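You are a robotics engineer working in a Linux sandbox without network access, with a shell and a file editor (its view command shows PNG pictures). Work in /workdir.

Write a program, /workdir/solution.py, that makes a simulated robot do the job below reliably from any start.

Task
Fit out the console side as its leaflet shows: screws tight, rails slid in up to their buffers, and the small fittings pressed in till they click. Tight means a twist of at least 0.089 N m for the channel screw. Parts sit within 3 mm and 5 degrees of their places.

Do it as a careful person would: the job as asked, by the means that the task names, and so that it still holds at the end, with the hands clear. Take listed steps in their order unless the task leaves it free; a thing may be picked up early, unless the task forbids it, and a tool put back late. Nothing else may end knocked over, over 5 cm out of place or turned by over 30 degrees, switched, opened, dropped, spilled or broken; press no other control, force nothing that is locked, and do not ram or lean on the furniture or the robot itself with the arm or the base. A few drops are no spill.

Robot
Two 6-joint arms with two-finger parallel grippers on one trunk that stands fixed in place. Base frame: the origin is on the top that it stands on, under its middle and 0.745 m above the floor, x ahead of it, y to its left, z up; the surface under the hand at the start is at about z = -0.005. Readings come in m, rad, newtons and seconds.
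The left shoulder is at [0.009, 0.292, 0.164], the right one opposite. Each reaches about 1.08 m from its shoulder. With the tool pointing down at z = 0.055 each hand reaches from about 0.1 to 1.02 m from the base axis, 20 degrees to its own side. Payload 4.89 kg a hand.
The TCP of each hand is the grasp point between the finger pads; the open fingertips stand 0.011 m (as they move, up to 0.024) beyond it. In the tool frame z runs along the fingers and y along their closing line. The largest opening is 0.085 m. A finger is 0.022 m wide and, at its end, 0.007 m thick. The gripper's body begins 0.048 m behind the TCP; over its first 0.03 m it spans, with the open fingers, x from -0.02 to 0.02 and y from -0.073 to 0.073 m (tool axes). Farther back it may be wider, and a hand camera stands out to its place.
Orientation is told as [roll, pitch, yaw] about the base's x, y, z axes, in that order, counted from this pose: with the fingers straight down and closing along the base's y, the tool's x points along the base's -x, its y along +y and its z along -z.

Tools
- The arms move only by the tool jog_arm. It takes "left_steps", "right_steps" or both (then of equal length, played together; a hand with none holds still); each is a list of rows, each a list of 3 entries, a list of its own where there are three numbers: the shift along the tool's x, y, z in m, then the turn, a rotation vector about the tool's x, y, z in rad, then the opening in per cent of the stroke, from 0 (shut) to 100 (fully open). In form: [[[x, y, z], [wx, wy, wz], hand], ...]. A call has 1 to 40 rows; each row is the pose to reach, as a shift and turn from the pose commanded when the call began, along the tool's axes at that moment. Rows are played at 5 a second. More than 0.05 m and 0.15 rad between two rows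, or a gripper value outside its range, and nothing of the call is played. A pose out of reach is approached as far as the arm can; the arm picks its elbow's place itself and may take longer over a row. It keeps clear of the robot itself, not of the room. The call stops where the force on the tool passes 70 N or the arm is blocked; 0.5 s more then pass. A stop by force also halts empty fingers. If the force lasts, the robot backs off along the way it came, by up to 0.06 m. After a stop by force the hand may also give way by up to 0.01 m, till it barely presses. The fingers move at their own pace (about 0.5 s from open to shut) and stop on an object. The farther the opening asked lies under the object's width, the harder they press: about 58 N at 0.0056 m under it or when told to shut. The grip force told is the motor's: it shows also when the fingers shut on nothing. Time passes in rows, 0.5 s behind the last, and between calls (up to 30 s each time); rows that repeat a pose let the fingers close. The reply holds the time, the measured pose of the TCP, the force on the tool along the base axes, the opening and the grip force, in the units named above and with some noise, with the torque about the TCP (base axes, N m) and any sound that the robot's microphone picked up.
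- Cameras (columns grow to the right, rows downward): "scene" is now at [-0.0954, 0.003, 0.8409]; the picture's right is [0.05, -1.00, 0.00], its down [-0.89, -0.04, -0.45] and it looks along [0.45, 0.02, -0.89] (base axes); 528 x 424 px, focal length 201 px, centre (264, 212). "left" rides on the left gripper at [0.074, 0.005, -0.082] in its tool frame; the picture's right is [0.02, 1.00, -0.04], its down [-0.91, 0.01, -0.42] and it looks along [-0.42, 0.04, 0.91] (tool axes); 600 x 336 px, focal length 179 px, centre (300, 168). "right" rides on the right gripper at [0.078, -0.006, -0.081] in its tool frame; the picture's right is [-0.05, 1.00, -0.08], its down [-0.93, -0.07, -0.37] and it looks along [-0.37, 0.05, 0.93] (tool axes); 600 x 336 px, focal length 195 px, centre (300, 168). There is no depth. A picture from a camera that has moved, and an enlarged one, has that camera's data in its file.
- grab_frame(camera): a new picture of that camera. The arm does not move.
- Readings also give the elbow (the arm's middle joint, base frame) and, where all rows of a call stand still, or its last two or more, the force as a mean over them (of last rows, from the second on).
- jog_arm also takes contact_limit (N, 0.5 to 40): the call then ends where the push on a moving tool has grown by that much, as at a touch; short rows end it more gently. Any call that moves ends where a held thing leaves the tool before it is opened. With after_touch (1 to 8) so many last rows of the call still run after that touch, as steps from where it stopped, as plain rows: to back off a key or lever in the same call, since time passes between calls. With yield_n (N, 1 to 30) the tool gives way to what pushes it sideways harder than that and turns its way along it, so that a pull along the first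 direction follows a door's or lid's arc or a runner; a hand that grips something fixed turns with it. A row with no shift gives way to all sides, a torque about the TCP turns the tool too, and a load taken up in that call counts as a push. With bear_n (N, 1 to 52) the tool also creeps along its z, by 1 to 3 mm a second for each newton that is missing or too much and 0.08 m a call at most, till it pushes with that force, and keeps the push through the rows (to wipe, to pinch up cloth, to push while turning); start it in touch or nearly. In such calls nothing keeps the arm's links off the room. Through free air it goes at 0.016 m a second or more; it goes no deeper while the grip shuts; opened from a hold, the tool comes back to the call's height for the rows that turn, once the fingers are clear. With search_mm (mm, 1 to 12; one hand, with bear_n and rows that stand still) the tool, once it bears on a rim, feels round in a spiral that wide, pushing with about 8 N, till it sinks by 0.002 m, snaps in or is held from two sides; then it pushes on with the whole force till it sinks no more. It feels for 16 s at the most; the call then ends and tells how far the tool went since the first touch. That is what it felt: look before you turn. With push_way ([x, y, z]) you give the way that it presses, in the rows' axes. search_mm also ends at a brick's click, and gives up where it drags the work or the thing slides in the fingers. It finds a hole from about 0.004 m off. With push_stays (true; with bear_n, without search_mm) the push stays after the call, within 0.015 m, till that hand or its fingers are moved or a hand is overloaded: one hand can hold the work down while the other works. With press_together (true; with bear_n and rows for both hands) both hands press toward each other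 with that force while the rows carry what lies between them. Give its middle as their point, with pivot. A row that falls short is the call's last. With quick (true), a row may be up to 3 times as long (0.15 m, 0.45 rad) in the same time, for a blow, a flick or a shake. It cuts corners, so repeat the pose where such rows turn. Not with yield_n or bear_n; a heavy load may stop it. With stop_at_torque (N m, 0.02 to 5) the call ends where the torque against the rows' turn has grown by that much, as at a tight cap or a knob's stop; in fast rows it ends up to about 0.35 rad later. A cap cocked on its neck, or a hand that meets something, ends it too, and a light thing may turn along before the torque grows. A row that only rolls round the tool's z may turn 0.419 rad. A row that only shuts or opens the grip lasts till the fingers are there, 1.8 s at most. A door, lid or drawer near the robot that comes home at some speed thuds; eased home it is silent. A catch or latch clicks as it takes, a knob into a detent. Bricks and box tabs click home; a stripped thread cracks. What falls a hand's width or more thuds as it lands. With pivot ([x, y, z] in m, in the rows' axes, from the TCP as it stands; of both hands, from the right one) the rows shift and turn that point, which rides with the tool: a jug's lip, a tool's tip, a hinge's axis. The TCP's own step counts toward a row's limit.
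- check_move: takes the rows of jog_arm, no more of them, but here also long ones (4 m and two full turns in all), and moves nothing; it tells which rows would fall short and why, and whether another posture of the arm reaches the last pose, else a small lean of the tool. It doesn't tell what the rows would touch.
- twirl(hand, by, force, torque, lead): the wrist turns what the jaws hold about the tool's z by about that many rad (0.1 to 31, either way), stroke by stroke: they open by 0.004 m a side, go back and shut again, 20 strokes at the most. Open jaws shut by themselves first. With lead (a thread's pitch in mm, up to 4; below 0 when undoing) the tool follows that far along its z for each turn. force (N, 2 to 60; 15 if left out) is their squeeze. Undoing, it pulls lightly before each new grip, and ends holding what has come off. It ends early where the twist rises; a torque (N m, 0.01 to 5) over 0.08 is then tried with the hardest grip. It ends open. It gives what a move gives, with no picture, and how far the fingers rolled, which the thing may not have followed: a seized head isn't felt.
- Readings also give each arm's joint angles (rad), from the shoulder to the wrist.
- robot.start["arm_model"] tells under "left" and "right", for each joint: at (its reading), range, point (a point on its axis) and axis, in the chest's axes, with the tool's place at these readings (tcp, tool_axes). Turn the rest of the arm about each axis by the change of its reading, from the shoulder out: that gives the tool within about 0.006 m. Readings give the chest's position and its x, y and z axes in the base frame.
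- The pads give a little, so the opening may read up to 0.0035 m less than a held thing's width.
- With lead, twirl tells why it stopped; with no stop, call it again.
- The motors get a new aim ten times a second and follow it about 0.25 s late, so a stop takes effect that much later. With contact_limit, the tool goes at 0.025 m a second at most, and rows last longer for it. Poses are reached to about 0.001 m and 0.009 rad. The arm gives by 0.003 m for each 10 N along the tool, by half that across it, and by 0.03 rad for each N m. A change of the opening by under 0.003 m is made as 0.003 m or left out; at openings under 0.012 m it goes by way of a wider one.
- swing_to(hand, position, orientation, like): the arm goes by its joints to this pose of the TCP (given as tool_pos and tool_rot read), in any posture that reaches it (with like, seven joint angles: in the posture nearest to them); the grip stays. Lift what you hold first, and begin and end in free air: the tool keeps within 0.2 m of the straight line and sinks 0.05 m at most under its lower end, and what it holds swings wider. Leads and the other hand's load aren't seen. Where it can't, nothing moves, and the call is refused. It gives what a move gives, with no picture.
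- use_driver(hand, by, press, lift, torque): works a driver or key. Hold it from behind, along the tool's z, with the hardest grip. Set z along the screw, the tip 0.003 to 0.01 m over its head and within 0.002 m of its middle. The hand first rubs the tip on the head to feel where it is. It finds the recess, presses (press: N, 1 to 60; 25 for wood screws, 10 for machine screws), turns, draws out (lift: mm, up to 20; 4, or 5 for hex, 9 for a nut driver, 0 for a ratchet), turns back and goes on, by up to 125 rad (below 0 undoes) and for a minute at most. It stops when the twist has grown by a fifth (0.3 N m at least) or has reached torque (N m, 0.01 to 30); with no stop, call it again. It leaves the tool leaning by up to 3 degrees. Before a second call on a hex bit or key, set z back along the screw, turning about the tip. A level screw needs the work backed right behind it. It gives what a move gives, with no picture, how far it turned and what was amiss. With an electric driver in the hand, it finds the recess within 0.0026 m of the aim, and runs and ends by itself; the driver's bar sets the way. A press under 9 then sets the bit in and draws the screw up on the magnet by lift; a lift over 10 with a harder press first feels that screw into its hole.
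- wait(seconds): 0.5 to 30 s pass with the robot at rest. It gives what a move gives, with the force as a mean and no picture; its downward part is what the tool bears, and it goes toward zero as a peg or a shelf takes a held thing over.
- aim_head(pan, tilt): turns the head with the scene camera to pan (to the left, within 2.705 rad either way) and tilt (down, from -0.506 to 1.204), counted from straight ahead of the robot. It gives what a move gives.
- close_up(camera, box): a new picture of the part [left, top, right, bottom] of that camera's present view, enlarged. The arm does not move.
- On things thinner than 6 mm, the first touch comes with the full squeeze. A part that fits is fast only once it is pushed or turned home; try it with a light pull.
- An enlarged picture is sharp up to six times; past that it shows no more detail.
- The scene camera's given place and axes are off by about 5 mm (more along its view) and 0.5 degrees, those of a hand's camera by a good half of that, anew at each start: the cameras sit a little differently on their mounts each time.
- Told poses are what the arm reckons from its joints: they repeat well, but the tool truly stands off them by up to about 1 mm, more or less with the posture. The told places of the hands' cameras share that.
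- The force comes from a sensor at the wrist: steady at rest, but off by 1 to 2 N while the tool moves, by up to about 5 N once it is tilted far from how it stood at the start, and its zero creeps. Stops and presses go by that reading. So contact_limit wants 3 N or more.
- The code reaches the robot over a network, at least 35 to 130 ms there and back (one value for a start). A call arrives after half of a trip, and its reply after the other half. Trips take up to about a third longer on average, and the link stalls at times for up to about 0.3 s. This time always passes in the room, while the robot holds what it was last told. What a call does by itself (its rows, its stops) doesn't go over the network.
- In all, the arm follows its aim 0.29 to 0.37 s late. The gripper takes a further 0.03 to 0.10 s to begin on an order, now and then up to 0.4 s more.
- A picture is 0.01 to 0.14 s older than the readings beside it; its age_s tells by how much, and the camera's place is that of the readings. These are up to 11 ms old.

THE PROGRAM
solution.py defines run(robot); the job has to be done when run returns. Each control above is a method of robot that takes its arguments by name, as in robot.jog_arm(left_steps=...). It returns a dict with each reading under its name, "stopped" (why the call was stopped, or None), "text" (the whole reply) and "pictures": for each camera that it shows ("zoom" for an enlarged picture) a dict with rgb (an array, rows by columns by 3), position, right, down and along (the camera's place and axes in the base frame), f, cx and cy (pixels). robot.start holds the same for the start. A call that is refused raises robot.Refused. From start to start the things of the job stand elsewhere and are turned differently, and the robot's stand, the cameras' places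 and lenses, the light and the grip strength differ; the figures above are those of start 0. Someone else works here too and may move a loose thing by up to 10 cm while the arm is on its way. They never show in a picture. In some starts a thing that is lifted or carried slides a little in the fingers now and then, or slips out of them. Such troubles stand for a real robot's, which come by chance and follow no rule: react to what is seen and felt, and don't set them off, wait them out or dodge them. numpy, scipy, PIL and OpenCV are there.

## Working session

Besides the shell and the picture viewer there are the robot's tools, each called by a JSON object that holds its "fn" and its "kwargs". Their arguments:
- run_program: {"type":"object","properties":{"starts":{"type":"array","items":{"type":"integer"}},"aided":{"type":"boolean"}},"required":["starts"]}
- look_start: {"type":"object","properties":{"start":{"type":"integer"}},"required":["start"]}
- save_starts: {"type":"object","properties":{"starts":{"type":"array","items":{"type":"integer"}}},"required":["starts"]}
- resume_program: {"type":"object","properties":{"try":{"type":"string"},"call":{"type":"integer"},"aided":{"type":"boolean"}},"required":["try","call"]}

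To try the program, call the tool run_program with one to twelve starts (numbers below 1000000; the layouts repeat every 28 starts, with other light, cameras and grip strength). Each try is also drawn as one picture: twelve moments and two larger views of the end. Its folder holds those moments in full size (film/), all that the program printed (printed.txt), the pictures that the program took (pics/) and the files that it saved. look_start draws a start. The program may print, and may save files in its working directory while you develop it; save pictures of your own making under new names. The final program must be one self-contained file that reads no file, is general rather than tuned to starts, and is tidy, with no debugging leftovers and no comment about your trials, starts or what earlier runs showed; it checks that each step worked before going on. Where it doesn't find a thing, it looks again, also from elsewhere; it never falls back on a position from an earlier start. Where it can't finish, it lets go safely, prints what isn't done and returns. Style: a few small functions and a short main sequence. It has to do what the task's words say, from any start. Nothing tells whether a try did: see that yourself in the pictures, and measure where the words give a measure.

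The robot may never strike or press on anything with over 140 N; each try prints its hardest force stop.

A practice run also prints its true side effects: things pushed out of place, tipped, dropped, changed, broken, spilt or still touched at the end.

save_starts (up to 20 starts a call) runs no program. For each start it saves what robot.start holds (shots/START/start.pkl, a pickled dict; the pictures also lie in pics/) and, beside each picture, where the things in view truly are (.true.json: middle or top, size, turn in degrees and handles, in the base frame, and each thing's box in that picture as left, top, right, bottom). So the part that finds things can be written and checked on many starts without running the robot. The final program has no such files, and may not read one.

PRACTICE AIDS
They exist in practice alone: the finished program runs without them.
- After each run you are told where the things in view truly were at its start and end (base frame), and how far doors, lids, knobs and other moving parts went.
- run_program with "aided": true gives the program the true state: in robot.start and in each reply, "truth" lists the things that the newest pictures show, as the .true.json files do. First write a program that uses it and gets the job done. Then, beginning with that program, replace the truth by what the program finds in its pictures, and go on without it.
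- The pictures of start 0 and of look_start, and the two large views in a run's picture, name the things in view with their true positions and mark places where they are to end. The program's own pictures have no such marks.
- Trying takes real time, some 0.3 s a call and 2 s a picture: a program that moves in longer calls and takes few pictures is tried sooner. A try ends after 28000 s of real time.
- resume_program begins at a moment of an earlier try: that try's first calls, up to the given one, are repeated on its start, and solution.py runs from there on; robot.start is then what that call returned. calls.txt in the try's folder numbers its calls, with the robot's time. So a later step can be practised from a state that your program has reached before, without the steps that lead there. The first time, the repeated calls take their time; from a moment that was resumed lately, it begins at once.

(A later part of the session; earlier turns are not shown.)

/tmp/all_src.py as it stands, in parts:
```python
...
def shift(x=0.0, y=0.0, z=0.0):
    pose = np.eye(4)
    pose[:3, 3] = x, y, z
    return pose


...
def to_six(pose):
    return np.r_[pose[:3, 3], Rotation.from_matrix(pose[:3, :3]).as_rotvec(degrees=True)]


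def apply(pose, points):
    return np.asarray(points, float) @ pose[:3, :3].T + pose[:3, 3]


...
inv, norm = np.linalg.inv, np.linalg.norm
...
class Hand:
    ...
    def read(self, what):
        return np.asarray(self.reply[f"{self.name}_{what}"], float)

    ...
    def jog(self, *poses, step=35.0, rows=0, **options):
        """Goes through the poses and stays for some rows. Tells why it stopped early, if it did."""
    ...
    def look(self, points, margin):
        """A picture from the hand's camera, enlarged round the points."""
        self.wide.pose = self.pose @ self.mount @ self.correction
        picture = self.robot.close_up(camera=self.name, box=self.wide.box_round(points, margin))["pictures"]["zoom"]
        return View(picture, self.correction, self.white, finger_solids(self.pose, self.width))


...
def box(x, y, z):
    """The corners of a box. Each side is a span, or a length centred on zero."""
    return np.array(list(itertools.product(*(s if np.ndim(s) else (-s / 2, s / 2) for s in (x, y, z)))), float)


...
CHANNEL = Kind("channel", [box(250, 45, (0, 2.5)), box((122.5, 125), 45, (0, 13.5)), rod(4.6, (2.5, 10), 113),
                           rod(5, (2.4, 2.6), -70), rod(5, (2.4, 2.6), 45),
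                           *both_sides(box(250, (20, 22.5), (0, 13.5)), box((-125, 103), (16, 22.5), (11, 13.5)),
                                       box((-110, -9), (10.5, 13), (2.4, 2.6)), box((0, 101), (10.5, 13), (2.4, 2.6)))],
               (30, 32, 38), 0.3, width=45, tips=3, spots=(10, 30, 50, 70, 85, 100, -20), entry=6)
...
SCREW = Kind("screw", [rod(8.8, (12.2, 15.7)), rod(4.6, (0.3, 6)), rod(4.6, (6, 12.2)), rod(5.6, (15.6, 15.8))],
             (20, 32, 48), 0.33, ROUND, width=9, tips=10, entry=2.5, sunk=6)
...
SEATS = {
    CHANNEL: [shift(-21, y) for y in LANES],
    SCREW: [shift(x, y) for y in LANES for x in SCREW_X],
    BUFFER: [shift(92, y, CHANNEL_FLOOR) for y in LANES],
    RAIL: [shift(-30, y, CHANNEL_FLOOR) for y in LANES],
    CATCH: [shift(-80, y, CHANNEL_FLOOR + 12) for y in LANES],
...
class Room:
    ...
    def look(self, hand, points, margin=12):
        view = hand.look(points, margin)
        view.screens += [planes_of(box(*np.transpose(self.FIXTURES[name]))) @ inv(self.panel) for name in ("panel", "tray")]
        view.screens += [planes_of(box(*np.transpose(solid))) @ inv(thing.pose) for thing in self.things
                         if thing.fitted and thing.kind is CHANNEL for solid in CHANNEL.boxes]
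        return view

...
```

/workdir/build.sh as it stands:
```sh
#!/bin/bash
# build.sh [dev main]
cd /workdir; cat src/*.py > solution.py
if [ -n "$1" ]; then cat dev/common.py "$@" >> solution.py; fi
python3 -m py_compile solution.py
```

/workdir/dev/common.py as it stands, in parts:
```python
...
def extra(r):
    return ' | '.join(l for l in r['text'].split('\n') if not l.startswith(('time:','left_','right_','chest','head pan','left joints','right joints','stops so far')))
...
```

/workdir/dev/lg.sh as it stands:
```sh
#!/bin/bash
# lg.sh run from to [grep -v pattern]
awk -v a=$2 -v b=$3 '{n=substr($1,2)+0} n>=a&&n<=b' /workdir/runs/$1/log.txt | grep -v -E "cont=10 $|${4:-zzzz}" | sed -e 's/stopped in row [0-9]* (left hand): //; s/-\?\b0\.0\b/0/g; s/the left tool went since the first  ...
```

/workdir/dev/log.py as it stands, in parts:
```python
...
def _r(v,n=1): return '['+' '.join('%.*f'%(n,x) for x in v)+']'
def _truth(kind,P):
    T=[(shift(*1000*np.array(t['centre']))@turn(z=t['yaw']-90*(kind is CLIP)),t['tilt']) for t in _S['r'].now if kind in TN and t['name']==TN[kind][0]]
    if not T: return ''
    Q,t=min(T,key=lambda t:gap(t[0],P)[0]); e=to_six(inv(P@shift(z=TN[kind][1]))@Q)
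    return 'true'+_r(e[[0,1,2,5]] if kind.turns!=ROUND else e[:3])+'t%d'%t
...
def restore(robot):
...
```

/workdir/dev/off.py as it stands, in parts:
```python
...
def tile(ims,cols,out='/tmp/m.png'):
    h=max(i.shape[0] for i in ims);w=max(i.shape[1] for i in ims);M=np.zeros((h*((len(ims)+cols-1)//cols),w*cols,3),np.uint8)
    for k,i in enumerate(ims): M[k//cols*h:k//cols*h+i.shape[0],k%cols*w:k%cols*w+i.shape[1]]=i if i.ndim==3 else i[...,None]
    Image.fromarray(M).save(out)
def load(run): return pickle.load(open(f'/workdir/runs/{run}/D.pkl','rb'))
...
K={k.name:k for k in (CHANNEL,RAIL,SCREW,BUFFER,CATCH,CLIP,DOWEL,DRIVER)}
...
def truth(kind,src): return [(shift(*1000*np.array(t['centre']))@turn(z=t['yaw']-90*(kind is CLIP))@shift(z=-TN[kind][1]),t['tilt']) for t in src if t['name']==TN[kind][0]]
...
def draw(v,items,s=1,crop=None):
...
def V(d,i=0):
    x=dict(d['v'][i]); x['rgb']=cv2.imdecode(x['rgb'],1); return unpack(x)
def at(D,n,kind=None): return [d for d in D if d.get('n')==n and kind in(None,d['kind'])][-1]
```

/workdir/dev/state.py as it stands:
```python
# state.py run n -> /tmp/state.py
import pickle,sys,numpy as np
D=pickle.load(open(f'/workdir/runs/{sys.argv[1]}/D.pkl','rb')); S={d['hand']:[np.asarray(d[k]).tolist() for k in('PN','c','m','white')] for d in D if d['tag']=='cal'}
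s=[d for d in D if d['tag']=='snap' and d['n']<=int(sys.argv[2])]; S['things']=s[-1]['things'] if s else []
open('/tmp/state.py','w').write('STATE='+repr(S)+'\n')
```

{"fn": "run_program", "kwargs": {"starts": [1,4,7,8,10,11,13,14], "aided": true}}

```text
start 1: the program ran to its end; ended at 1144 s after 721 calls; force stops 0; side effects: none; picture: runs/042_start1/film.png
truly, at the start (base frame, m): runner channel middle [0.182, 0.4, 0.003], turned -87.0 degrees; runner rail middle [0.348, 0.404, 0.012], turned -99.0 degrees; runner channel middle [0.274, 0.405, 0.003], turned -94.0 degrees; runner rail middle [0.426, 0.404, 0.012], turned -85.0 degrees; runner buffer middle [0.281, -0.175, 0.017], turned -84.0 degrees; release catch middle [0.321, -0.199, 0.011], turned -91.0 degrees; panel clip middle [0.276, -0.258, 0.011], turned -1.0 degrees; runner buffer middle [0.266, -0.215, 0.017], turned -86.0 degrees; release catch middle [0.319, -0.289, 0.011], turned -91.0 degrees; panel clip middle [0.274, -0.323, 0.011], turned -1.0 degrees; electric cross screwdriver middle [0.509, -0.27, 0.149], turned -129.0 degrees; way bar (green end pushed in: it drives in; red: o middle [0.505, -0.267, 0.099], slid to 0.005 (shut -0.005, open 0.005); cross screwdriver middle [0.562, -0.205, 0.091], turned -129.0 degrees; electric cross screwdriver shaft middle [0.51, -0.27, 0.046], turned to 0.1 degrees (shut 0.0, open 360.0); tool block middle [0.537, -0.237, 0.025], turned -129.0 degrees; console side middle [0.307, 0.072, 0.023], turned -91.0 degrees
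truly, at the end (base frame, m): runner channel middle [0.352, 0.092, 0.036], turned -91.0 degrees; runner rail middle [0.261, 0.103, 0.048], turned -91.0 degrees; runner channel middle [0.262, 0.094, 0.036], turned -91.0 degrees; runner rail middle [0.351, 0.101, 0.048], turned -91.0 degrees; runner buffer middle [0.259, -0.019, 0.046], turned -91.0 degrees; release catch middle [0.262, 0.153, 0.052], turned -92.0 degrees; panel clip middle [0.258, -0.058, 0.038], turned 89.0 degrees; runner buffer middle [0.349, -0.021, 0.046], turned -91.0 degrees; release catch middle [0.352, 0.151, 0.052], turned -91.0 degrees; panel clip middle [0.348, -0.06, 0.038], turned 88.0 degrees; channel screw middle [0.263, 0.164, 0.031], turned -147.0 degrees; fluted dowel middle [0.196, -0.035, 0.035], turned -89.0 degrees; console side middle [0.306, 0.072, 0.023], turned -91.0 degrees; electric cross screwdriver middle [0.506, -0.27, 0.149], turned -127.0 degrees; cross screwdriver middle [0.561, -0.204, 0.091], turned -129.0 degrees; electric cross screwdriver shaft middle [0.508, -0.27, 0.046], turned to -7539.7 degrees (shut 0.0, open 360.0)
truly, parts that move: way bar (green end pushed in: it drives in; red: o slides from -5 (shut) to 5 (open) mm: 5 at the start, 5 to 5 on the way, 5 at the end; electric cross screwdriver shaft turns from 0 (shut) to 360 (open) degrees: 0.1 at the start, -7539.7 to 0.1 on the way, -7539.7 at the end
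The console side is fitted out.
calls 721 cpu 87 real 1594

start 4: the program ran to its end; ended at 884 s after 564 calls; force stops 0; side effects: none; picture: runs/042_start4/film.png
truly, at the start (base frame, m): runner channel middle [0.186, 0.399, 0.004], turned -81.0 degrees; runner rail middle [0.324, 0.408, 0.013], turned -81.0 degrees; runner channel middle [0.256, 0.406, 0.004], turned -85.0 degrees; runner rail middle [0.398, 0.459, 0.012], turned -62.0 degrees; runner buffer middle [0.265, -0.145, 0.018], turned -86.0 degrees; release catch middle [0.327, -0.193, 0.012], turned -87.0 degrees; panel clip middle [0.287, -0.256, 0.012], turned 3.0 degrees; runner buffer middle [0.284, -0.185, 0.018], turned -95.0 degrees; release catch middle [0.332, -0.283, 0.012], turned -87.0 degrees; panel clip middle [0.29, -0.32, 0.012], turned 3.0 degrees; electric cross screwdriver middle [0.441, -0.323, 0.15], turned -72.0 degrees; way bar (green end pushed in: it drives in; red: o middle [0.437, -0.325, 0.1], slid to 0.005 (shut -0.005, open 0.005); cross screwdriver middle [0.416, -0.243, 0.092], turned -72.0 degrees; electric cross screwdriver shaft middle [0.442, -0.323, 0.046], turned to 0.1 degrees (shut 0.0, open 360.0); tool block middle [0.429, -0.282, 0.026], turned -72.0 degrees; console side leaflet middle [0.584, 0.176, 0.124], turned -92.0 degrees
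truly, at the end (base frame, m): runner channel middle [0.336, 0.098, 0.037], turned -87.0 degrees; runner rail middle [0.244, 0.105, 0.049], turned -87.0 degrees; runner channel middle [0.245, 0.093, 0.037], turned -87.0 degrees; runner rail middle [0.334, 0.11, 0.049], turned -87.0 degrees; runner buffer middle [0.252, -0.02, 0.047], turned -87.0 degrees; release catch middle [0.241, 0.154, 0.053], turned -88.0 degrees; panel clip middle [0.287, -0.256, 0.012], turned 3.0 degrees; runner buffer middle [0.342, -0.015, 0.046], turned -87.0 degrees; release catch middle [0.331, 0.162, 0.056], turned -87.0 degrees; panel clip middle [0.29, -0.32, 0.012], turned 3.0 degrees; fluted dowel middle [0.189, -0.146, 0.01], turned -87.0 degrees; fluted dowel middle [0.192, -0.186, 0.01], turned -87.0 degrees; fluted dowel middle [0.194, -0.226, 0.01], turned -87.0 degrees; fluted dowel middle [0.196, -0.266, 0.01], turned -87.0 degrees; fluted dowel middle [0.198, -0.306, 0.01], turned -87.0 degrees; fluted dowel middle [0.201, -0.345, 0.01], turned -87.0 degrees
truly, parts that move: way bar (green end pushed in: it drives in; red: o slides from -5 (shut) to 5 (open) mm: 5 at the start, 5 to 5 on the way, 5 at the end; electric cross screwdriver shaft turns from 0 (shut) to 360 (open) degrees: 0.1 at the start, 0.1 to 0.1 on the way, 0.1 at the end
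#483 TROUBLE the catch does not click in
#485 no plan catch
#485 TROUBLE the catch cannot be gripped
#523 TROUBLE no catch is to be seen
#561 TROUBLE no catch is to be seen
Stopped: no catch is to be seen. Not done: the fitting of each catch, clip, dowel.
calls 564 cpu 95 real 1186

start 7: the program ran to its end; ended at 1189 s after 698 calls; force stops 0; side effects: none; picture: runs/042_start7/film.png
truly, at the start (base frame, m): runner channel middle [0.131, 0.214, 0.007], turned -76.0 degrees; runner rail middle [0.311, 0.271, 0.016], turned -68.0 degrees; runner channel middle [0.222, 0.248, 0.007], turned -73.0 degrees; runner rail middle [0.376, 0.282, 0.016], turned -75.0 degrees; runner buffer middle [0.372, -0.319, 0.021], turned -75.0 degrees; release catch middle [0.423, -0.326, 0.015], turned -76.0 degrees; panel clip middle [0.395, -0.395, 0.015], turned 14.0 degrees; runner buffer middle [0.376, -0.352, 0.021], turned -74.0 degrees; release catch middle [0.445, -0.413, 0.015], turned -76.0 degrees; panel clip middle [0.411, -0.458, 0.015], turned 14.0 degrees; channel screw middle [0.326, -0.319, 0.012], turned -76.0 degrees; channel screw middle [0.338, -0.368, 0.012], turned -76.0 degrees; channel screw middle [0.351, -0.416, 0.012], turned -76.0 degrees; channel screw middle [0.363, -0.465, 0.012], turned -76.0 degrees; fluted dowel middle [0.278, -0.305, 0.013], turned -76.0 degrees; fluted dowel middle [0.288, -0.344, 0.013], turned -76.0 degrees
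truly, at the end (base frame, m): runner channel middle [0.376, -0.038, 0.04], turned -76.0 degrees; runner rail middle [0.286, -0.047, 0.052], turned -76.0 degrees; runner channel middle [0.289, -0.059, 0.04], turned -76.0 degrees; runner rail middle [0.373, -0.028, 0.052], turned -76.0 degrees; runner buffer middle [0.316, -0.169, 0.049], turned -76.0 degrees; release catch middle [0.274, 0.001, 0.056], turned -77.0 degrees; panel clip middle [0.325, -0.207, 0.041], turned 104.0 degrees; runner buffer middle [0.403, -0.147, 0.049], turned -76.0 degrees; release catch middle [0.362, 0.021, 0.056], turned -77.0 degrees; panel clip middle [0.413, -0.185, 0.041], turned 105.0 degrees; channel screw middle [0.272, 0.009, 0.035], turned -116.0 degrees; channel screw middle [0.299, -0.103, 0.035], turned -118.0 degrees; channel screw middle [0.359, 0.03, 0.035], turned -116.0 degrees; fluted dowel middle [0.415, 0.064, 0.039], turned -74.0 degrees; fluted dowel middle [0.441, -0.043, 0.038], turned -75.0 degrees; fluted dowel middle [0.26, -0.201, 0.039], turned -58.0 degrees
#103 not taken channel w55.4 False
#116 not taken channel w55.4 True
The console side is fitted out.
calls 698 cpu 108 real 1639

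start 8: the program ran to its end; ended at 552 s after 286 calls; force stops 0; side effects: none; picture: runs/042_start8/film.png
truly, at the start (base frame, m): runner channel middle [0.2, 0.369, 0.009], turned -86.0 degrees; runner rail middle [0.366, 0.391, 0.018], turned -86.0 degrees; runner channel middle [0.29, 0.381, 0.009], turned -84.0 degrees; runner rail middle [0.462, 0.416, 0.018], turned -90.0 degrees; runner buffer middle [0.368, -0.18, 0.023], turned -68.0 degrees; release catch middle [0.404, -0.216, 0.017], turned -84.0 degrees; panel clip middle [0.366, -0.28, 0.017], turned 6.0 degrees; runner buffer middle [0.367, -0.231, 0.023], turned -97.0 degrees; release catch middle [0.413, -0.305, 0.017], turned -84.0 degrees; panel clip middle [0.373, -0.345, 0.017], turned 6.0 degrees; fluted dowel middle [0.263, -0.175, 0.015], turned -84.0 degrees; fluted dowel middle [0.268, -0.215, 0.015], turned -84.0 degrees; fluted dowel middle [0.272, -0.255, 0.015], turned -84.0 degrees; fluted dowel middle [0.276, -0.295, 0.015], turned -84.0 degrees; electric cross screwdriver middle [0.495, -0.336, 0.155], turned -99.0 degrees; way bar (green end pushed in: it drives in; red: o middle [0.49, -0.335, 0.105], slid to 0.005 (shut -0.005, open 0.005)
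truly, at the end (base frame, m): runner channel middle [0.397, 0.077, 0.048], turned -84.0 degrees; runner rail middle [0.366, 0.391, 0.018], turned -86.0 degrees; runner channel middle [0.307, 0.067, 0.048], turned -84.0 degrees; runner rail middle [0.462, 0.416, 0.018], turned -90.0 degrees; runner buffer middle [0.368, -0.18, 0.023], turned -68.0 degrees; release catch middle [0.404, -0.216, 0.017], turned -84.0 degrees; panel clip middle [0.366, -0.28, 0.017], turned 6.0 degrees; runner buffer middle [0.367, -0.231, 0.023], turned -97.0 degrees; release catch middle [0.413, -0.305, 0.017], turned -84.0 degrees; panel clip middle [0.373, -0.345, 0.017], turned 6.0 degrees; channel screw middle [0.3, 0.137, 0.045], turned -125.0 degrees; fluted dowel middle [0.263, -0.175, 0.015], turned -84.0 degrees; fluted dowel middle [0.268, -0.215, 0.015], turned -84.0 degrees; fluted dowel middle [0.272, -0.255, 0.015], turned -84.0 degrees; fluted dowel middle [0.281, -0.335, 0.015], turned -84.0 degrees; fluted dowel middle [0.285, -0.374, 0.015], turned -84.0 degrees
truly, parts that move: way bar (green end pushed in: it drives in; red: o slides from -5 (shut) to 5 (open) mm: 5 at the start, 5 to 5 on the way, 5 at the end; electric cross screwdriver shaft turns from 0 (shut) to 360 (open) degrees: 0.1 at the start, 0.1 to 0.1 on the way, 0.1 at the end
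#275 TROUBLE a screw does not get tight
Stopped: a screw does not get tight. Not done: the fitting of each screw, buffer, rail, catch, clip, dowel.
calls 286 cpu 68 real 784

start 10: the program ran to its end; ended at 1241 s after 734 calls; force stops 0; side effects: none; picture: runs/042_start10/film.png
truly, at the start (base frame, m): runner channel middle [0.223, 0.373, 0.012], turned -102.0 degrees; runner rail middle [0.395, 0.355, 0.021], turned -90.0 degrees; runner channel middle [0.328, 0.355, 0.012], turned -95.0 degrees; runner rail middle [0.503, 0.328, 0.017], turned -95.0 degrees; runner buffer middle [0.286, -0.196, 0.025], turned -95.0 degrees; release catch middle [0.312, -0.239, 0.02], turned -96.0 degrees; panel clip middle [0.262, -0.295, 0.02], turned -6.0 degrees; runner buffer middle [0.267, -0.246, 0.025], turned -90.0 degrees; release catch middle [0.303, -0.329, 0.02], turned -96.0 degrees; panel clip middle [0.256, -0.359, 0.02], turned -6.0 degrees; electric cross screwdriver middle [0.453, -0.353, 0.158], turned -117.0 degrees; way bar (green end pushed in: it drives in; red: o middle [0.449, -0.351, 0.107], slid to 0.005 (shut -0.005, open 0.005); console side leaflet middle [0.623, 0.132, 0.131], turned -98.0 degrees; cross screwdriver middle [0.493, -0.279, 0.1], turned -117.0 degrees; electric cross screwdriver shaft middle [0.454, -0.353, 0.054], turned to 0.1 degrees (shut 0.0, open 360.0); tool block middle [0.474, -0.315, 0.034], turned -117.0 degrees
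truly, at the end (base frame, m): runner channel middle [0.365, 0.048, 0.045], turned -96.0 degrees; runner rail middle [0.278, 0.07, 0.056], turned -96.0 degrees; runner channel middle [0.276, 0.057, 0.045], turned -96.0 degrees; runner rail middle [0.365, 0.057, 0.056], turned -96.0 degrees; runner buffer middle [0.265, -0.056, 0.054], turned -95.0 degrees; release catch middle [0.282, 0.12, 0.06], turned -96.0 degrees; panel clip middle [0.26, -0.095, 0.046], turned 84.0 degrees; runner buffer middle [0.354, -0.065, 0.054], turned -95.0 degrees; release catch middle [0.37, 0.107, 0.06], turned -96.0 degrees; panel clip middle [0.35, -0.103, 0.046], turned 85.0 degrees; fluted dowel middle [0.201, -0.067, 0.043], turned -96.0 degrees; console side middle [0.318, 0.031, 0.032], turned -96.0 degrees; cross screwdriver middle [0.493, -0.279, 0.1], turned -118.0 degrees; electric cross screwdriver middle [0.452, -0.353, 0.158], turned -118.0 degrees; tool block middle [0.473, -0.315, 0.034], turned -118.0 degrees
truly, parts that move: way bar (green end pushed in: it drives in; red: o slides from -5 (shut) to 5 (open) mm: 5 at the start, 5 to 5 on the way, 5 at the end; electric cross screwdriver shaft turns from 0 (shut) to 360 (open) degrees: 0.1 at the start, 0.1 to 0.1 on the way, 0.1 at the end
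#350 not taken rail w48.4 True
The console side is fitted out.
calls 734 cpu 89 real 1676

start 11: the program ran to its end; ended at 748 s after 476 calls; force stops 0; side effects: none; picture: runs/042_start11/film.png
truly, at the start (base frame, m): runner channel middle [0.18, 0.397, 0.01], turned -97.0 degrees; runner rail middle [0.35, 0.411, 0.019], turned -79.0 degrees; runner channel middle [0.272, 0.41, 0.01], turned -84.0 degrees; runner rail middle [0.442, 0.391, 0.019], turned -97.0 degrees; runner buffer middle [0.296, -0.137, 0.023], turned -99.0 degrees; release catch middle [0.32, -0.196, 0.018], turned -90.0 degrees; panel clip middle [0.276, -0.256, 0.018], turned 0.0 degrees; runner buffer middle [0.278, -0.182, 0.023], turned -98.0 degrees; release catch middle [0.32, -0.286, 0.018], turned -90.0 degrees; panel clip middle [0.275, -0.321, 0.018], turned 0.0 degrees; channel screw middle [0.228, -0.166, 0.015], turned -90.0 degrees; channel screw middle [0.228, -0.216, 0.015], turned -90.0 degrees; fluted dowel middle [0.184, -0.301, 0.016], turned -90.0 degrees; fluted dowel middle [0.184, -0.341, 0.016], turned -90.0 degrees; console side leaflet middle [0.59, 0.162, 0.13], turned -84.0 degrees; electric cross screwdriver middle [0.52, -0.228, 0.156], turned -106.0 degrees
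truly, at the end (base frame, m): runner channel middle [0.346, 0.094, 0.043], turned -90.0 degrees; runner rail middle [0.346, 0.103, 0.054], turned -90.0 degrees; runner channel middle [0.256, 0.094, 0.043], turned -90.0 degrees; runner rail middle [0.256, 0.103, 0.054], turned -90.0 degrees; runner buffer middle [0.256, -0.019, 0.052], turned -90.0 degrees; release catch middle [0.32, -0.196, 0.018], turned -90.0 degrees; panel clip middle [0.276, -0.256, 0.018], turned 0.0 degrees; runner buffer middle [0.346, -0.019, 0.052], turned -90.0 degrees; release catch middle [0.256, 0.153, 0.059], turned -90.0 degrees; panel clip middle [0.275, -0.321, 0.018], turned 0.0 degrees; channel screw middle [0.257, 0.164, 0.037], turned -143.0 degrees; fluted dowel middle [0.185, -0.141, 0.016], turned -90.0 degrees; fluted dowel middle [0.185, -0.181, 0.016], turned -90.0 degrees; fluted dowel middle [0.185, -0.221, 0.016], turned -90.0 degrees; fluted dowel middle [0.185, -0.261, 0.016], turned -90.0 degrees; fluted dowel middle [0.184, -0.301, 0.016], turned -90.0 degrees
truly, parts that move: way bar (green end pushed in: it drives in; red: o slides from -5 (shut) to 5 (open) mm: 5 at the start, 5 to 5 on the way, 5 at the end; electric cross screwdriver shaft turns from 0 (shut) to 360 (open) degrees: 0.1 at the start, 0.1 to 0.1 on the way, 0.1 at the end
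#449 no plan catch
#449 TROUBLE the catch cannot be gripped
#457 no plan catch
#457 TROUBLE the catch cannot be gripped
#465 no plan catch
#465 TROUBLE the catch cannot be gripped
#473 no plan catch
#473 TROUBLE the catch cannot be gripped
Stopped: the catch cannot be gripped. Not done: the fitting of each catch, clip, dowel.
calls 476 cpu 87 real 1041

start 13: the program ran to its end; ended at 975 s after 800 calls; force stops 0; side effects: none; picture: runs/042_start13/film.png
truly, at the start (base frame, m): runner channel middle [0.19, 0.402, 0.008], turned -100.0 degrees; runner rail middle [0.361, 0.406, 0.018], turned -83.0 degrees; runner channel middle [0.279, 0.4, 0.008], turned -89.0 degrees; runner rail middle [0.448, 0.381, 0.018], turned -103.0 degrees; runner buffer middle [0.273, -0.138, 0.022], turned -103.0 degrees; release catch middle [0.317, -0.2, 0.017], turned -92.0 degrees; panel clip middle [0.271, -0.259, 0.017], turned -2.0 degrees; runner buffer middle [0.273, -0.199, 0.022], turned -92.0 degrees; release catch middle [0.315, -0.29, 0.017], turned -92.0 degrees; panel clip middle [0.27, -0.324, 0.017], turned -2.0 degrees; electric cross screwdriver middle [0.532, -0.249, 0.155], turned -107.0 degrees; console side leaflet middle [0.614, 0.131, 0.128], turned -92.0 degrees; way bar (green end pushed in: it drives in; red: o middle [0.528, -0.247, 0.104], slid to 0.005 (shut -0.005, open 0.005); cross screwdriver middle [0.558, -0.169, 0.097], turned -107.0 degrees; electric cross screwdriver shaft middle [0.533, -0.249, 0.051], turned to 0.1 degrees (shut 0.0, open 360.0); tool block middle [0.546, -0.208, 0.031], turned -107.0 degrees
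truly, at the end (base frame, m): runner channel middle [0.349, 0.091, 0.041], turned -92.0 degrees; runner rail middle [0.361, 0.406, 0.018], turned -83.0 degrees; runner channel middle [0.259, 0.093, 0.041], turned -91.0 degrees; runner rail middle [0.448, 0.381, 0.018], turned -103.0 degrees; runner buffer middle [0.273, -0.138, 0.022], turned -103.0 degrees; release catch middle [0.317, -0.2, 0.017], turned -92.0 degrees; panel clip middle [0.271, -0.259, 0.017], turned -2.0 degrees; runner buffer middle [0.273, -0.199, 0.022], turned -92.0 degrees; release catch middle [0.315, -0.29, 0.017], turned -92.0 degrees; panel clip middle [0.27, -0.324, 0.017], turned -2.0 degrees; channel screw middle [0.261, 0.163, 0.045], turned -108.0 degrees; fluted dowel middle [0.183, -0.142, 0.015], turned -92.0 degrees; electric cross screwdriver middle [0.532, -0.249, 0.155], turned -107.0 degrees; cross screwdriver middle [0.558, -0.169, 0.097], turned -107.0 degrees; tool block middle [0.546, -0.208, 0.031], turned -107.0 degrees
truly, parts that move: way bar (green end pushed in: it drives in; red: o slides from -5 (shut) to 5 (open) mm: 5 at the start, 5 to 5 on the way, 5 at the end; electric cross screwdriver shaft turns from 0 (shut) to 360 (open) degrees: 0.1 at the start, 0.1 to 0.1 on the way, 0.1 at the end
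#210 TROUBLE the screw has slipped
#213 STOP heard: thud
#257 not taken screw w18.7 True
#268 not taken screw w18.7 True
#279 not taken screw w18.7 True
#290 not taken screw w18.7 True
#301 not taken screw w18.7 True
#312 not taken screw w18.7 True
#323 not taken screw w18.7 True
#334 not taken screw w18.7 True
#345 not taken screw w18.7 True
#356 not taken screw w18.7 True
#367 not taken screw w18.7 True
#378 not taken screw w18.7 True
#379 TROUBLE the screw cannot be gripped
#391 not taken screw w18.7 True
#402 not taken screw w18.7 True
#413 not taken screw w18.7 True
#424 not taken screw w18.7 True
#435 not taken screw w18.7 True
#446 not taken screw w18.7 True
#457 not taken screw w18.7 True
#468 not taken screw w18.7 True
#479 not taken screw w18.7 True
#490 not taken screw w18.7 True
#497 not taken screw w18.7 False
#520 not taken screw w18.7 True
#521 TROUBLE the screw cannot be gripped
#533 not taken screw w18.7 True
#544 not taken screw w18.7 True
#555 not taken screw w18.7 True
#566 not taken screw w18.7 True
#577 not taken screw w18.7 True
#584 not taken screw w18.7 False
#607 not taken screw w18.7 True
#618 not taken screw w18.7 True
#629 not taken screw w18.7 True
#640 not taken screw w18.7 True
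#651 not taken screw w18.7 True
#662 not taken screw w18.7 True
#663 TROUBLE the screw cannot be gripped
#675 not taken screw w18.7 True
#686 not taken screw w18.7 True
#697 not taken screw w18.7 True
#708 not taken screw w18.7 True
#719 not taken screw w18.7 True
#730 not taken screw w18.7 True
#741 not taken screw w18.7 True
#752 not taken screw w18.7 True
#763 not taken screw w18.7 True
#774 not taken screw w18.7 True
#785 not taken screw w18.7 True
#796 not taken screw w18.7 True
#797 TROUBLE the screw cannot be gripped
Stopped: the screw cannot be gripped. Not done: the fitting of each screw, buffer, rail, catch, clip, dowel.
calls 800 cpu 137 real 979

start 14: the program ran to its end; ended at 612 s after 275 calls; force stops 0; side effects: none; picture: runs/042_start14/film.png
truly, at the start (base frame, m): runner channel middle [0.222, 0.368, 0.007], turned -106.0 degrees; runner rail middle [0.415, 0.408, 0.016], turned -83.0 degrees; runner channel middle [0.324, 0.379, 0.007], turned -99.0 degrees; runner rail middle [0.471, 0.423, 0.016], turned -82.0 degrees; runner buffer middle [0.376, -0.172, 0.021], turned -96.0 degrees; release catch middle [0.397, -0.218, 0.015], turned -87.0 degrees; panel clip middle [0.356, -0.28, 0.015], turned 3.0 degrees; runner buffer middle [0.358, -0.204, 0.021], turned -95.0 degrees; release catch middle [0.401, -0.308, 0.015], turned -87.0 degrees; panel clip middle [0.359, -0.345, 0.015], turned 3.0 degrees; fluted dowel middle [0.259, -0.17, 0.013], turned -87.0 degrees; fluted dowel middle [0.261, -0.21, 0.013], turned -87.0 degrees; fluted dowel middle [0.263, -0.25, 0.013], turned -87.0 degrees; electric cross screwdriver middle [0.557, -0.291, 0.153], turned -97.0 degrees; way bar (green end pushed in: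 it drives in; red: o middle [0.552, -0.291, 0.103], slid to 0.005 (shut -0.005, open 0.005); cross screwdriver middle [0.568, -0.208, 0.095], turned -96.0 degrees
truly, at the end (base frame, m): runner channel middle [0.407, 0.074, 0.04], turned -87.0 degrees; runner rail middle [0.415, 0.408, 0.016], turned -83.0 degrees; runner channel middle [0.317, 0.07, 0.04], turned -87.0 degrees; runner rail middle [0.471, 0.423, 0.016], turned -82.0 degrees; runner buffer middle [0.376, -0.172, 0.021], turned -96.0 degrees; release catch middle [0.397, -0.218, 0.015], turned -87.0 degrees; panel clip middle [0.356, -0.28, 0.015], turned 3.0 degrees; runner buffer middle [0.358, -0.204, 0.021], turned -95.0 degrees; release catch middle [0.401, -0.308, 0.015], turned -87.0 degrees; panel clip middle [0.359, -0.345, 0.015], turned 3.0 degrees; channel screw middle [0.319, 0.025, 0.044], turned -88.0 degrees; fluted dowel middle [0.259, -0.17, 0.013], turned -87.0 degrees; fluted dowel middle [0.261, -0.21, 0.013], turned -87.0 degrees; fluted dowel middle [0.263, -0.25, 0.013], turned -87.0 degrees; fluted dowel middle [0.265, -0.29, 0.013], turned -87.0 degrees; fluted dowel middle [0.267, -0.33, 0.013], turned -87.0 degrees
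truly, parts that move: way bar (green end pushed in: it drives in; red: o slides from -5 (shut) to 5 (open) mm: 5 at the start, 5 to 5 on the way, 5 at the end; electric cross screwdriver shaft turns from 0 (shut) to 360 (open) degrees: 0.1 at the start, 0.1 to 0.1 on the way, 0.1 at the end
#264 TROUBLE a screw does not get tight
Stopped: a screw does not get tight. Not done: the fitting of each screw, buffer, rail, catch, clip, dowel.
calls 275 cpu 65 real 1076
```

```bash
cd /workdir; for s in 8 14; do echo == $s; W=150 dev/lg.sh 042_start$s 215 290 'find|PART|spot'; done
```

```text
== 8
#215 jog l [23.6 44.1 -1.2] F [1 1 -0] w9.0 bear=10 sear=3 went: [-0.0007, -0.0003, -0.0002] | it sank and bears again, or is held from two sides
#218 inspect screw 0.64 [0 -0.8 -0.5 0 0 0] true[-0.6 0.8 0.2]t0
#223 PLAN driver at [397 99 -36 0 0 75] hold [0 0 195 0 0 0] seat [-0 0 90]
#236 show_bit driver 0.93 [-2.6 0 0.7 0 0.5 0] true[3.0 -0.1 -0.4 -89.7]t0
#237 show_bit bit 0.62 [5.5 0 0.1 0 -1.6 0] 
#239 driver heard: click | turned: 0 | stopped: the twist has grown [-0.01, 0, 0.06]
#239 height 4.3
#243 show_bit driver 1.12 [-0.8 0 0 0 1.0 0] true[0.1 0.6 -1.0 -89.9]t1
#244 show_bit bit 0.86 [1.0 0 0 0 -0.3 0] 
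#246 driver heard: click | turned: 0 | stopped: the twist has grown [0.02, -0.03, 0.08]
#246 height 4.2
#250 show_bit driver 1.03 [0.2 0 0.9 0 -0.1 0] true[0.1 0 -1.6 -90.0]t0
#251 show_bit bit 0.77 [0.1 0 0 0 0 0] 
#253 driver heard: click | turned: 0 | stopped: the twist has grown [-0.02, -0.01, 0.12]
#253 height 5.2
#256 jog r [24.0 45.0 40.7] F [-0 0 -3] w41.9 heard: click
#257 show_bit driver 0.87 [2.7 0 -0.5 0 -0.4 0] true[-1.1 0.2 -1.5 -89.9]t1
#258 show_bit bit 1.07 [-5.1 0 0 0 1.5 0] 
#260 driver heard: click | turned: 0 | stopped: the twist has grown [0.03, 0.01, 0.05]
#260 height 8.9
#264 show_bit driver 0.94 [1.2 0 -0.2 0 -0.1 0] true[-1.4 0.6 -1.4 -90.1]t1
#265 show_bit bit 1.24 [-2.0 0 0 0 0.6 0] 
#267 driver heard: click | turned: 0 | stopped: the twist has grown [0, -0.01, 0.15]
#267 height 8.9
#271 show_bit driver 0.95 [1.7 0 0.2 0 -0.4 0] true[-1.1 0.7 -1.0 -90.0]t1
#272 show_bit bit 1.24 [-1.6 0 0 0 0.5 0] 
#274 driver heard: click, click | turned: 0 | stopped: the twist has grown [-0.01, 0.01, 0.1]
#274 height 8.8
#275 !! TROUBLE a screw does not get tight
#278 show_bit driver 1.12 [0.5 0 -0.6 0 -0.7 0] true[-0.2 0.7 -0.4 -90.1]t0
#279 show_bit bit 1.06 [-1.0 0 0 0 0.3 0] 
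#282 jog r [399.8 96.5 -34.7] F [3 -1 -1] w41.9 cont=6 
#282 height 1.3
#282 height 1.3
== 14
#222 check_load screw 1.12 [0 -0.3 0 0 0 0] true[0.2 0.2 -0.1]t1
#224 jog l [23.8 44.6 -0.6] F [-0 -0 1] w8.8 cont=5 touch
#224 height -0.6
#225 jog l [23.7 44.8 -0.5] F [0 -1 1] w8.8 bear=10 sear=3 went: [-0.0003, 0.0001, 0.0001] | it sank and bears again, or is held from two sides
#228 inspect screw 0.79 [0 -0.2 -1.3 0 0 0] true[-0.3 0.1 1.0]t0
#233 PLAN driver at [352 178 -36 0 0 81] hold [0 0 195 0 0 0] seat [0 1 90]
#246 show_bit driver 1.01 [-2.9 0 2.0 0 0.5 0] true[3.4 0.7 -1.8 -90.1]t0
#247 show_bit bit 0.29 [5.8 0 0 0 -1.7 0] 
#249 driver turned: 0 | stopped: the bit has found no recess [-0.11, -0.02, -0.01]
#249 height 7.6
#253 show_bit driver 1.11 [-0.5 0 0 0 0.1 0] true[3.7 0.5 -1.8 -90.1]t1
#254 show_bit bit 0.25 [6.7 0 0 0 -2.0 0] 
#256 driver turned: 0 | stopped: the bit has found no recess [-0.01, 0.02, 0]
#256 height 6.8
#260 show_bit driver 1.15 [0.1 0 -0.2 0 -0.1 0] true[3.5 0.4 -1.3 -90.1]t1
#261 show_bit bit 0.27 [6.7 0 0 0 -2.0 0] 
#263 driver turned: 0 | stopped: the bit has found no recess [-0.03, 0.02, -0.01]
#263 height 7.2
#264 !! TROUBLE a screw does not get tight
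#267 show_bit driver 1.50 [6.6 0 0.4 0 -1.1 0] true[-0.7 0.1 -1.9 -90.1]t1
#268 show_bit bit 0.14 [-0.1 0 0 0 0 0] 
#271 jog r [351.9 175.3 -33.6] F [2 0 -1] w42.0 cont=6 stopped in row 18 (right hand): touch
#271 height 2.4
#271 height 2.4
```

```bash
cd /workdir && cat > /tmp/a.py <<'EOF'
exec(open('/workdir/dev/off.py').read())
D=load('042_start14'); E=load('042_start8')
ims=[draw(V(at(D,n)),[(K[at(D,n)['kind']],at(D,n)['P'])]) for n in (246,247)]+[draw(V(at(E,n)),[(K[at(E,n)['kind']],at(E,n)['P'])]) for n in (258,272)]
tile(ims,2)
PN=[d for d in E if d['tag']=='cal'][0]['PN']
for n in (237,244,251,258,265,272,279):
    print(n,[(apply(inv(PN),P[:3,3]).round(1).tolist(),t) for P,t in truth(SCREW,at(E,n)['T'])],[(apply(inv(PN),P[:3,3])[2].round(1),t) for P,t in truth(CHANNEL,at(E,n)['T'])],[(x['centre'][2],x['tilt']) for x in at(E,n)['T'] if x['name']=='console side'])
EOF
python3 /tmp/a.py | sed 's/np.float64//g'
```

```text
237 [([-91.1, -45.0, -0.3], 0), ([23.5, -45.7, -0.3], 0)] [((-0.1), 0), ((-0.1), 0)] []
244 [([-91.1, -45.0, -9.3], 0), ([23.5, -45.7, -0.3], 0)] [((-0.1), 0), ((-0.1), 0)] []
251 [([-91.1, -45.0, -9.3], 0), ([23.5, -45.7, -9.3], 0), ([23.5, 44.9, -0.3], 0)] [((-0.1), 0), ((-0.1), 0)] []
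258 [([-92.1, -44.9, -1.3], 2), ([22.5, -45.5, -5.3], 2), ([23.5, 44.9, 3.7], 2)] [((5.9), 2), ((5.9), 2)] []
265 [([-92.1, -44.9, -1.3], 2), ([22.5, -45.5, -5.3], 2)] [((5.9), 2), ((5.9), 2)] []
272 [([-92.1, -44.9, -1.3], 2), ([22.5, -45.5, -5.3], 2)] [((5.9), 2), ((5.9), 2)] []
279 [([-92.1, -44.9, -1.3], 2)] [((5.9), 2), ((5.9), 2)] []
```

View /tmp/m.png

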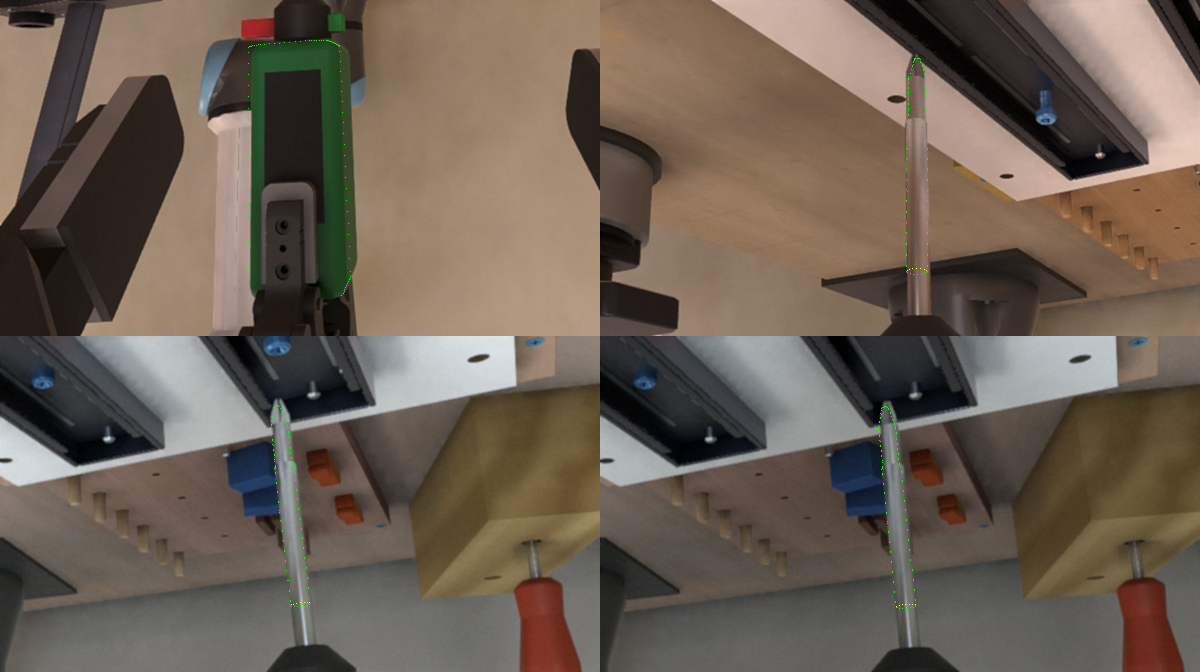

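```bash
cd /workdir && sed -n 250,257p runs/042_start8/calls.txt; python3 dev/state.py 042_start8 253 && cat > dev/t4.py <<'EOF'
def trial(robot):
    room,L,R=restore(robot); p0=R.pose
    def st(tag): print(tag,_r(to_six(inv(p0)@R.pose)),R.read('contact_force'),R.read('ft_torque'),extra(R.reply)[:80])
    st('0')
    for k in range(9):
        R.jog(shift(z=2.5)@R.aim,rows=2); st(k)
    L.look(apply(room.panel,box(300,200,0)),5); print(_truth(CHANNEL,room.panel@SEATS[CHANNEL][0]))
EOF
./build.sh dev/log.py /tmp/state.py dev/t4.py
```

```text
250 415.5 s close_up
251 415.8 s close_up
252 418.0 s jog_arm
253 442.9 s use_driver
254 443.8 s jog_arm
255 443.9 s check_move
256 446.7 s jog_arm
257 446.7 s close_up
```

{"fn": "resume_program", "kwargs": {"try": "042_start8", "call": 253, "aided": true}}

```text
start 8: the program ran to its end; ended at 457 s after 14 calls; force stops 0; side effects: sp tools power is still touched; picture: runs/043_start8/film.png
truly, at the start (base frame, m): runner channel middle [0.2, 0.369, 0.009], turned -86.0 degrees; runner rail middle [0.366, 0.391, 0.018], turned -86.0 degrees; runner channel middle [0.29, 0.381, 0.009], turned -84.0 degrees; runner rail middle [0.462, 0.416, 0.018], turned -90.0 degrees; runner buffer middle [0.368, -0.18, 0.023], turned -68.0 degrees; release catch middle [0.404, -0.216, 0.017], turned -84.0 degrees; panel clip middle [0.366, -0.28, 0.017], turned 6.0 degrees; runner buffer middle [0.367, -0.231, 0.023], turned -97.0 degrees; release catch middle [0.413, -0.305, 0.017], turned -84.0 degrees; panel clip middle [0.373, -0.345, 0.017], turned 6.0 degrees; fluted dowel middle [0.263, -0.175, 0.015], turned -84.0 degrees; fluted dowel middle [0.268, -0.215, 0.015], turned -84.0 degrees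; fluted dowel middle [0.272, -0.255, 0.015], turned -84.0 degrees; fluted dowel middle [0.276, -0.295, 0.015], turned -84.0 degrees; electric cross screwdriver middle [0.495, -0.336, 0.155], turned -99.0 degrees; way bar (green end pushed in: it drives in; red: o middle [0.49, -0.335, 0.105], slid to 0.005 (shut -0.005, open 0.005)
truly, at the end (base frame, m): runner channel middle [0.397, 0.076, 0.042], turned -84.0 degrees; runner rail middle [0.366, 0.391, 0.018], turned -86.0 degrees; runner channel middle [0.307, 0.067, 0.042], turned -84.0 degrees; runner rail middle [0.462, 0.416, 0.018], turned -90.0 degrees; runner buffer middle [0.368, -0.18, 0.023], turned -68.0 degrees; release catch middle [0.404, -0.216, 0.017], turned -84.0 degrees; panel clip middle [0.366, -0.28, 0.017], turned 6.0 degrees; runner buffer middle [0.367, -0.231, 0.023], turned -97.0 degrees; release catch middle [0.413, -0.305, 0.017], turned -84.0 degrees; panel clip middle [0.373, -0.345, 0.017], turned 6.0 degrees; channel screw middle [0.3, 0.136, 0.037], turned -125.0 degrees; channel screw middle [0.312, 0.022, 0.037], turned -125.0 degrees; channel screw middle [0.389, 0.146, 0.037], turned 175.0 degrees; channel screw middle [0.402, 0.032, 0.046], turned -83.0 degrees; fluted dowel middle [0.263, -0.175, 0.015], turned -84.0 degrees; fluted dowel middle [0.268, -0.215, 0.015], turned -84.0 degrees
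truly, parts that move: way bar (green end pushed in: it drives in; red: o slides from -5 (shut) to 5 (open) mm: 5 at the start, 5 to 5 on the way, 5 at the end; electric cross screwdriver shaft turns from 0 (shut) to 360 (open) degrees: 0.1 at the start, 0.1 to 0.1 on the way, 0.1 at the end
0 [0.0 -0.0 0.0 -0.0 -0.0 -0.0] [ 0.2 -0.1 -6.2] [0.02 0.01 0.1 ] 
0 [-0.2 -0.1 -3.9 -0.0 -0.0 0.2] [-0.1  0.3 -3.6] [-0.07 -0.01  0.  ] 
1 [-0.1 -0.0 -5.6 0.1 -0.0 0.2] [-0.1  0.  -3.4] [-0.03 -0.03 -0.01] 
2 [0.1 0.1 -8.4 0.1 -0.0 0.2] [-0.1  0.  -3.7] [ 0.   -0.02  0.01] 
3 [-0.1 0.0 -10.3 0.1 -0.0 0.2] [-0.3  0.4 -3.6] [-0.08 -0.05  0.  ] 
4 [0.2 0.1 -13.3 0.1 -0.0 0.2] [-0.5  0.1 -3.6] [-0.02 -0.06 -0.01] 
5 [0.3 0.1 -15.3 0.1 -0.0 0.2] [-0.2 -0.1 -3.7] [ 0.   -0.02  0.  ] 
6 [0.3 -0.1 -18.2 0.1 -0.0 0.2] [ 0.1  0.1 -3.4] [-0.02  0.02 -0.01] 
7 [0.4 0.1 -20.1 0.1 -0.0 0.2] [ 0.  -0.2 -3.8] [ 0.02  0.02 -0.02] 
8 [0.4 0.1 -23.2 0.1 -0.0 0.2] [-0.2  0.2 -3.7] [-0.07 -0.02  0.  ] 
true[-0.7 -0.6 -0.1 -0.2]t0
calls 14 cpu 1 real 394
```

```bash
cd /workdir && W=170 dev/lg.sh 042_start4 375 486 'find|PART|height' | tail -42; echo; W=170 dev/lg.sh 042_start11 385 452 'spot|height' | tail -22
```

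```text
#395 inspect rail 1.06 [0.1 -0.7 0 0 0 -0.2] true[0.7 0.1 0.3 0]t0
#397 PLAN rail at [-379 127 -33 0 0 24] hold [-15 0 23 0 0 0] seat [-30 45 0]
#400 spot rail 0.85 [1.9 -0.2 0 0 0 0.5] true[0.2 -0.1 -1.2 0.1]t4
#400 spot rail 0.41 [-2.1 0.2 0 0 0 0.5] true[0.1 0.1 -1.2 -180.0]t4
#400 spot rail 1.32 [-0.9 0.4 -2.1 1.8 3.8 0] true[0.2 -0.1 0.9 0.1]t4
#402 spot rail 1.27 [0.2 0.2 0 0 0 0.1] true[0 -0.3 0.9 0]t4
#402 spot rail 0.61 [2.8 0 -0.2 0 0 0] true[-2.9 0.1 1.1 -179.8]t4
#402 spot rail 1.27 [0.1 0 0 0 0 -0.1] true[-0.1 -0.3 0.9 0.1]t4
#410 check_load rail 1.22 [-0.6 0 -0.1 0 -0.1 0] true[0.8 -0.1 0.8 0.1]t0
#419 jog l [-154.3 44.9 28.4] F [0 2 0] w0.0 cont=10 touch
#422 inspect rail 1.01 [0.1 -0.6 0 0 0 -0.1] true[0.8 0.1 0.3 -0.2]t0
#424 PLAN catch at [270 20 -26 0 0 -1] hold [-10 0 27 0 -10 0] seat [-80 -45 -0]
#428 spot catch 0.94 [0.4 0.1 0 0 0 0.6] true[-0.5 -0.4 -0.2 -0.2]t0
#428 spot catch 0.76 [-0.4 -0.1 0 0 0 0.7] true[0.6 0.4 -0.2 179.8]t0
#430 spot catch 0.90 [0 -0.2 0 0 0 0] true[-0.6 -0.2 -0.2 -0.2]t0
#430 spot catch 0.61 [7.2 0.2 0 0 0 -0.1] true[-6.6 0.2 -0.2 179.9]t0
#438 check_load catch 0.66 [0 0 -0.6 0 0 0] true[-0.9 -0.2 0 0.1]t0
#440 jog l [-80.1 -44.2 18.5] F [-0 0 1] w12.0 cont=5 touch
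#441 jog l [-80.5 -46.7 16.2] F [1 0 1] w12.0 bear=10 sear=3 went: [-0.0028, 0.0006, -0.0025] | it sank and bears again, or is held from two sides
#442 jog l [-80.7 -46.8 16.1] F [2 -0 9] w12.0 bear=10 
#443 jog l [-81.0 -46.6 14.8] F [-0 1 19] w12.0 bear=20 heard: snap
#448 PLAN catch at [360 20 -26 0 0 1] hold [8 0 30 0 20 0] seat [-80 45 -0]
#451 spot catch 1.06 [-0.3 0.1 0 0 0 -0.9] true[0.3 -0.6 -0.2 -0.3]t0
#451 spot catch 0.88 [1.6 -0.1 0 0 0 -1.0] true[-1.6 0.6 -0.2 179.8]t0
#453 spot catch 0.82 [1.9 -0.2 0 0 0 -0.2] true[-1.6 -0.4 -0.2 -0.1]t0
#453 spot catch 0.73 [-1.4 0.2 0 0 0 0] true[1.1 0.4 -0.2 179.7]t0
#461 check_load catch 0.84 [0 -0.1 -5.9 0 0 0] true[-1.9 -0.4 5.7 -0.1]t2
#463 jog l [-80.3 45.0 12.6] F [-0 1 5] w12.0 cont=5 
#464 jog l [-80.3 45.1 12.5] F [-0 -0 9] w12.0 bear=10 
#465 jog l [-80.2 45.1 12.1] F [-1 1 23] w12.0 bear=20 
#472 jog l [-75.2 44.9 50.5] F [0 0 2] w0.0 cont=6 touch
#473 jog l [-75.4 44.9 50.2] F [1 2 11] w0.0 bear=10 
#474 jog l [-75.0 44.9 49.7] F [-2 -1 22] w0.0 bear=20 
#475 jog l [-75.1 44.9 49.6] F [-0 -2 29] w0.0 bear=30 
#476 jog l [-75.1 45.0 49.4] F [-3 -2 40] w0.0 bear=40 
#477 jog l [-75.0 44.9 49.2] F [-0 -0 53] w0.0 bear=52 
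#478 jog l [-75.0 44.9 49.2] F [-1 0 53] w0.0 bear=50 
#479 jog l [-75.0 44.9 49.2] F [-1 -0 53] w0.0 bear=50 
#483 inspect catch 0.98 [0 -0.7 -9.8 0 0 0] true[-4.4 -0.2 13.1 -0.2]t5
#483 !! TROUBLE the catch does not click in
#485 !! no plan catch
#485 !! TROUBLE the catch cannot be gripped

#386 inspect rail 1.00 [1.0 -0.2 0 0 0 0] true[0.2 -0.6 -0.3 0.4]t0
#386 PART rail
#388 PLAN rail at [-338 46 -33 0 0 11] hold [-15 0 23 0 0 0] seat [-30 45 0]
#401 check_load rail 0.94 [0 0 -0.2 0 0.2 0.1] true[0.6 0.2 0.3 0.3]t0
#410 jog l [-154.1 45.5 28.9] F [1 3 2] w0.0 cont=10 touch
#413 inspect rail 0.42 [-7.2 2.8 0 0 0 1.6] true[7.6 -3.7 -0.3 -1.2]t0
#416 inspect rail 0.98 [0.8 -0.2 0 0 0 0] true[-0.3 -0.6 -0.3 0.4]t0
#416 PART catch
#418 PLAN catch at [360 20 -26 0 0 2] hold [0 0 26 0 0 0] seat [-79 -45 -0]
#432 check_load catch 0.78 [0 -0.3 -1.0 0 0 0] true[-0.8 0.5 1.2 0.5]t0
#434 jog l [-79.7 -45.3 18.4] F [2 0 2] w12.0 cont=5 touch
#435 jog l [-78.8 -46.5 16.2] F [3 1 1] w12.0 bear=10 sear=3 went: [-0.0015, -0.001, -0.0022] | it sank and bears again, or is held from two sides
#436 jog l [-78.6 -46.4 15.8] F [3 2 10] w12.0 bear=10 
#437 jog l [-78.5 -46.0 15.4] F [1 1 20] w12.0 bear=20 
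#444 jog l [-74.4 -45.1 48.8] F [1 0 2] w0.0 cont=6 touch
#445 jog l [-74.7 -45.4 48.6] F [1 2 10] w0.0 bear=10 
#446 jog l [-74.8 -44.9 48.4] F [0 0 20] w0.0 bear=20 
#447 jog l [-74.6 -44.8 47.4] F [0 2 32] w0.0 bear=30 heard: snap
#449 PART catch
#449 !! no plan catch
#449 !! TROUBLE the catch cannot be gripped
```

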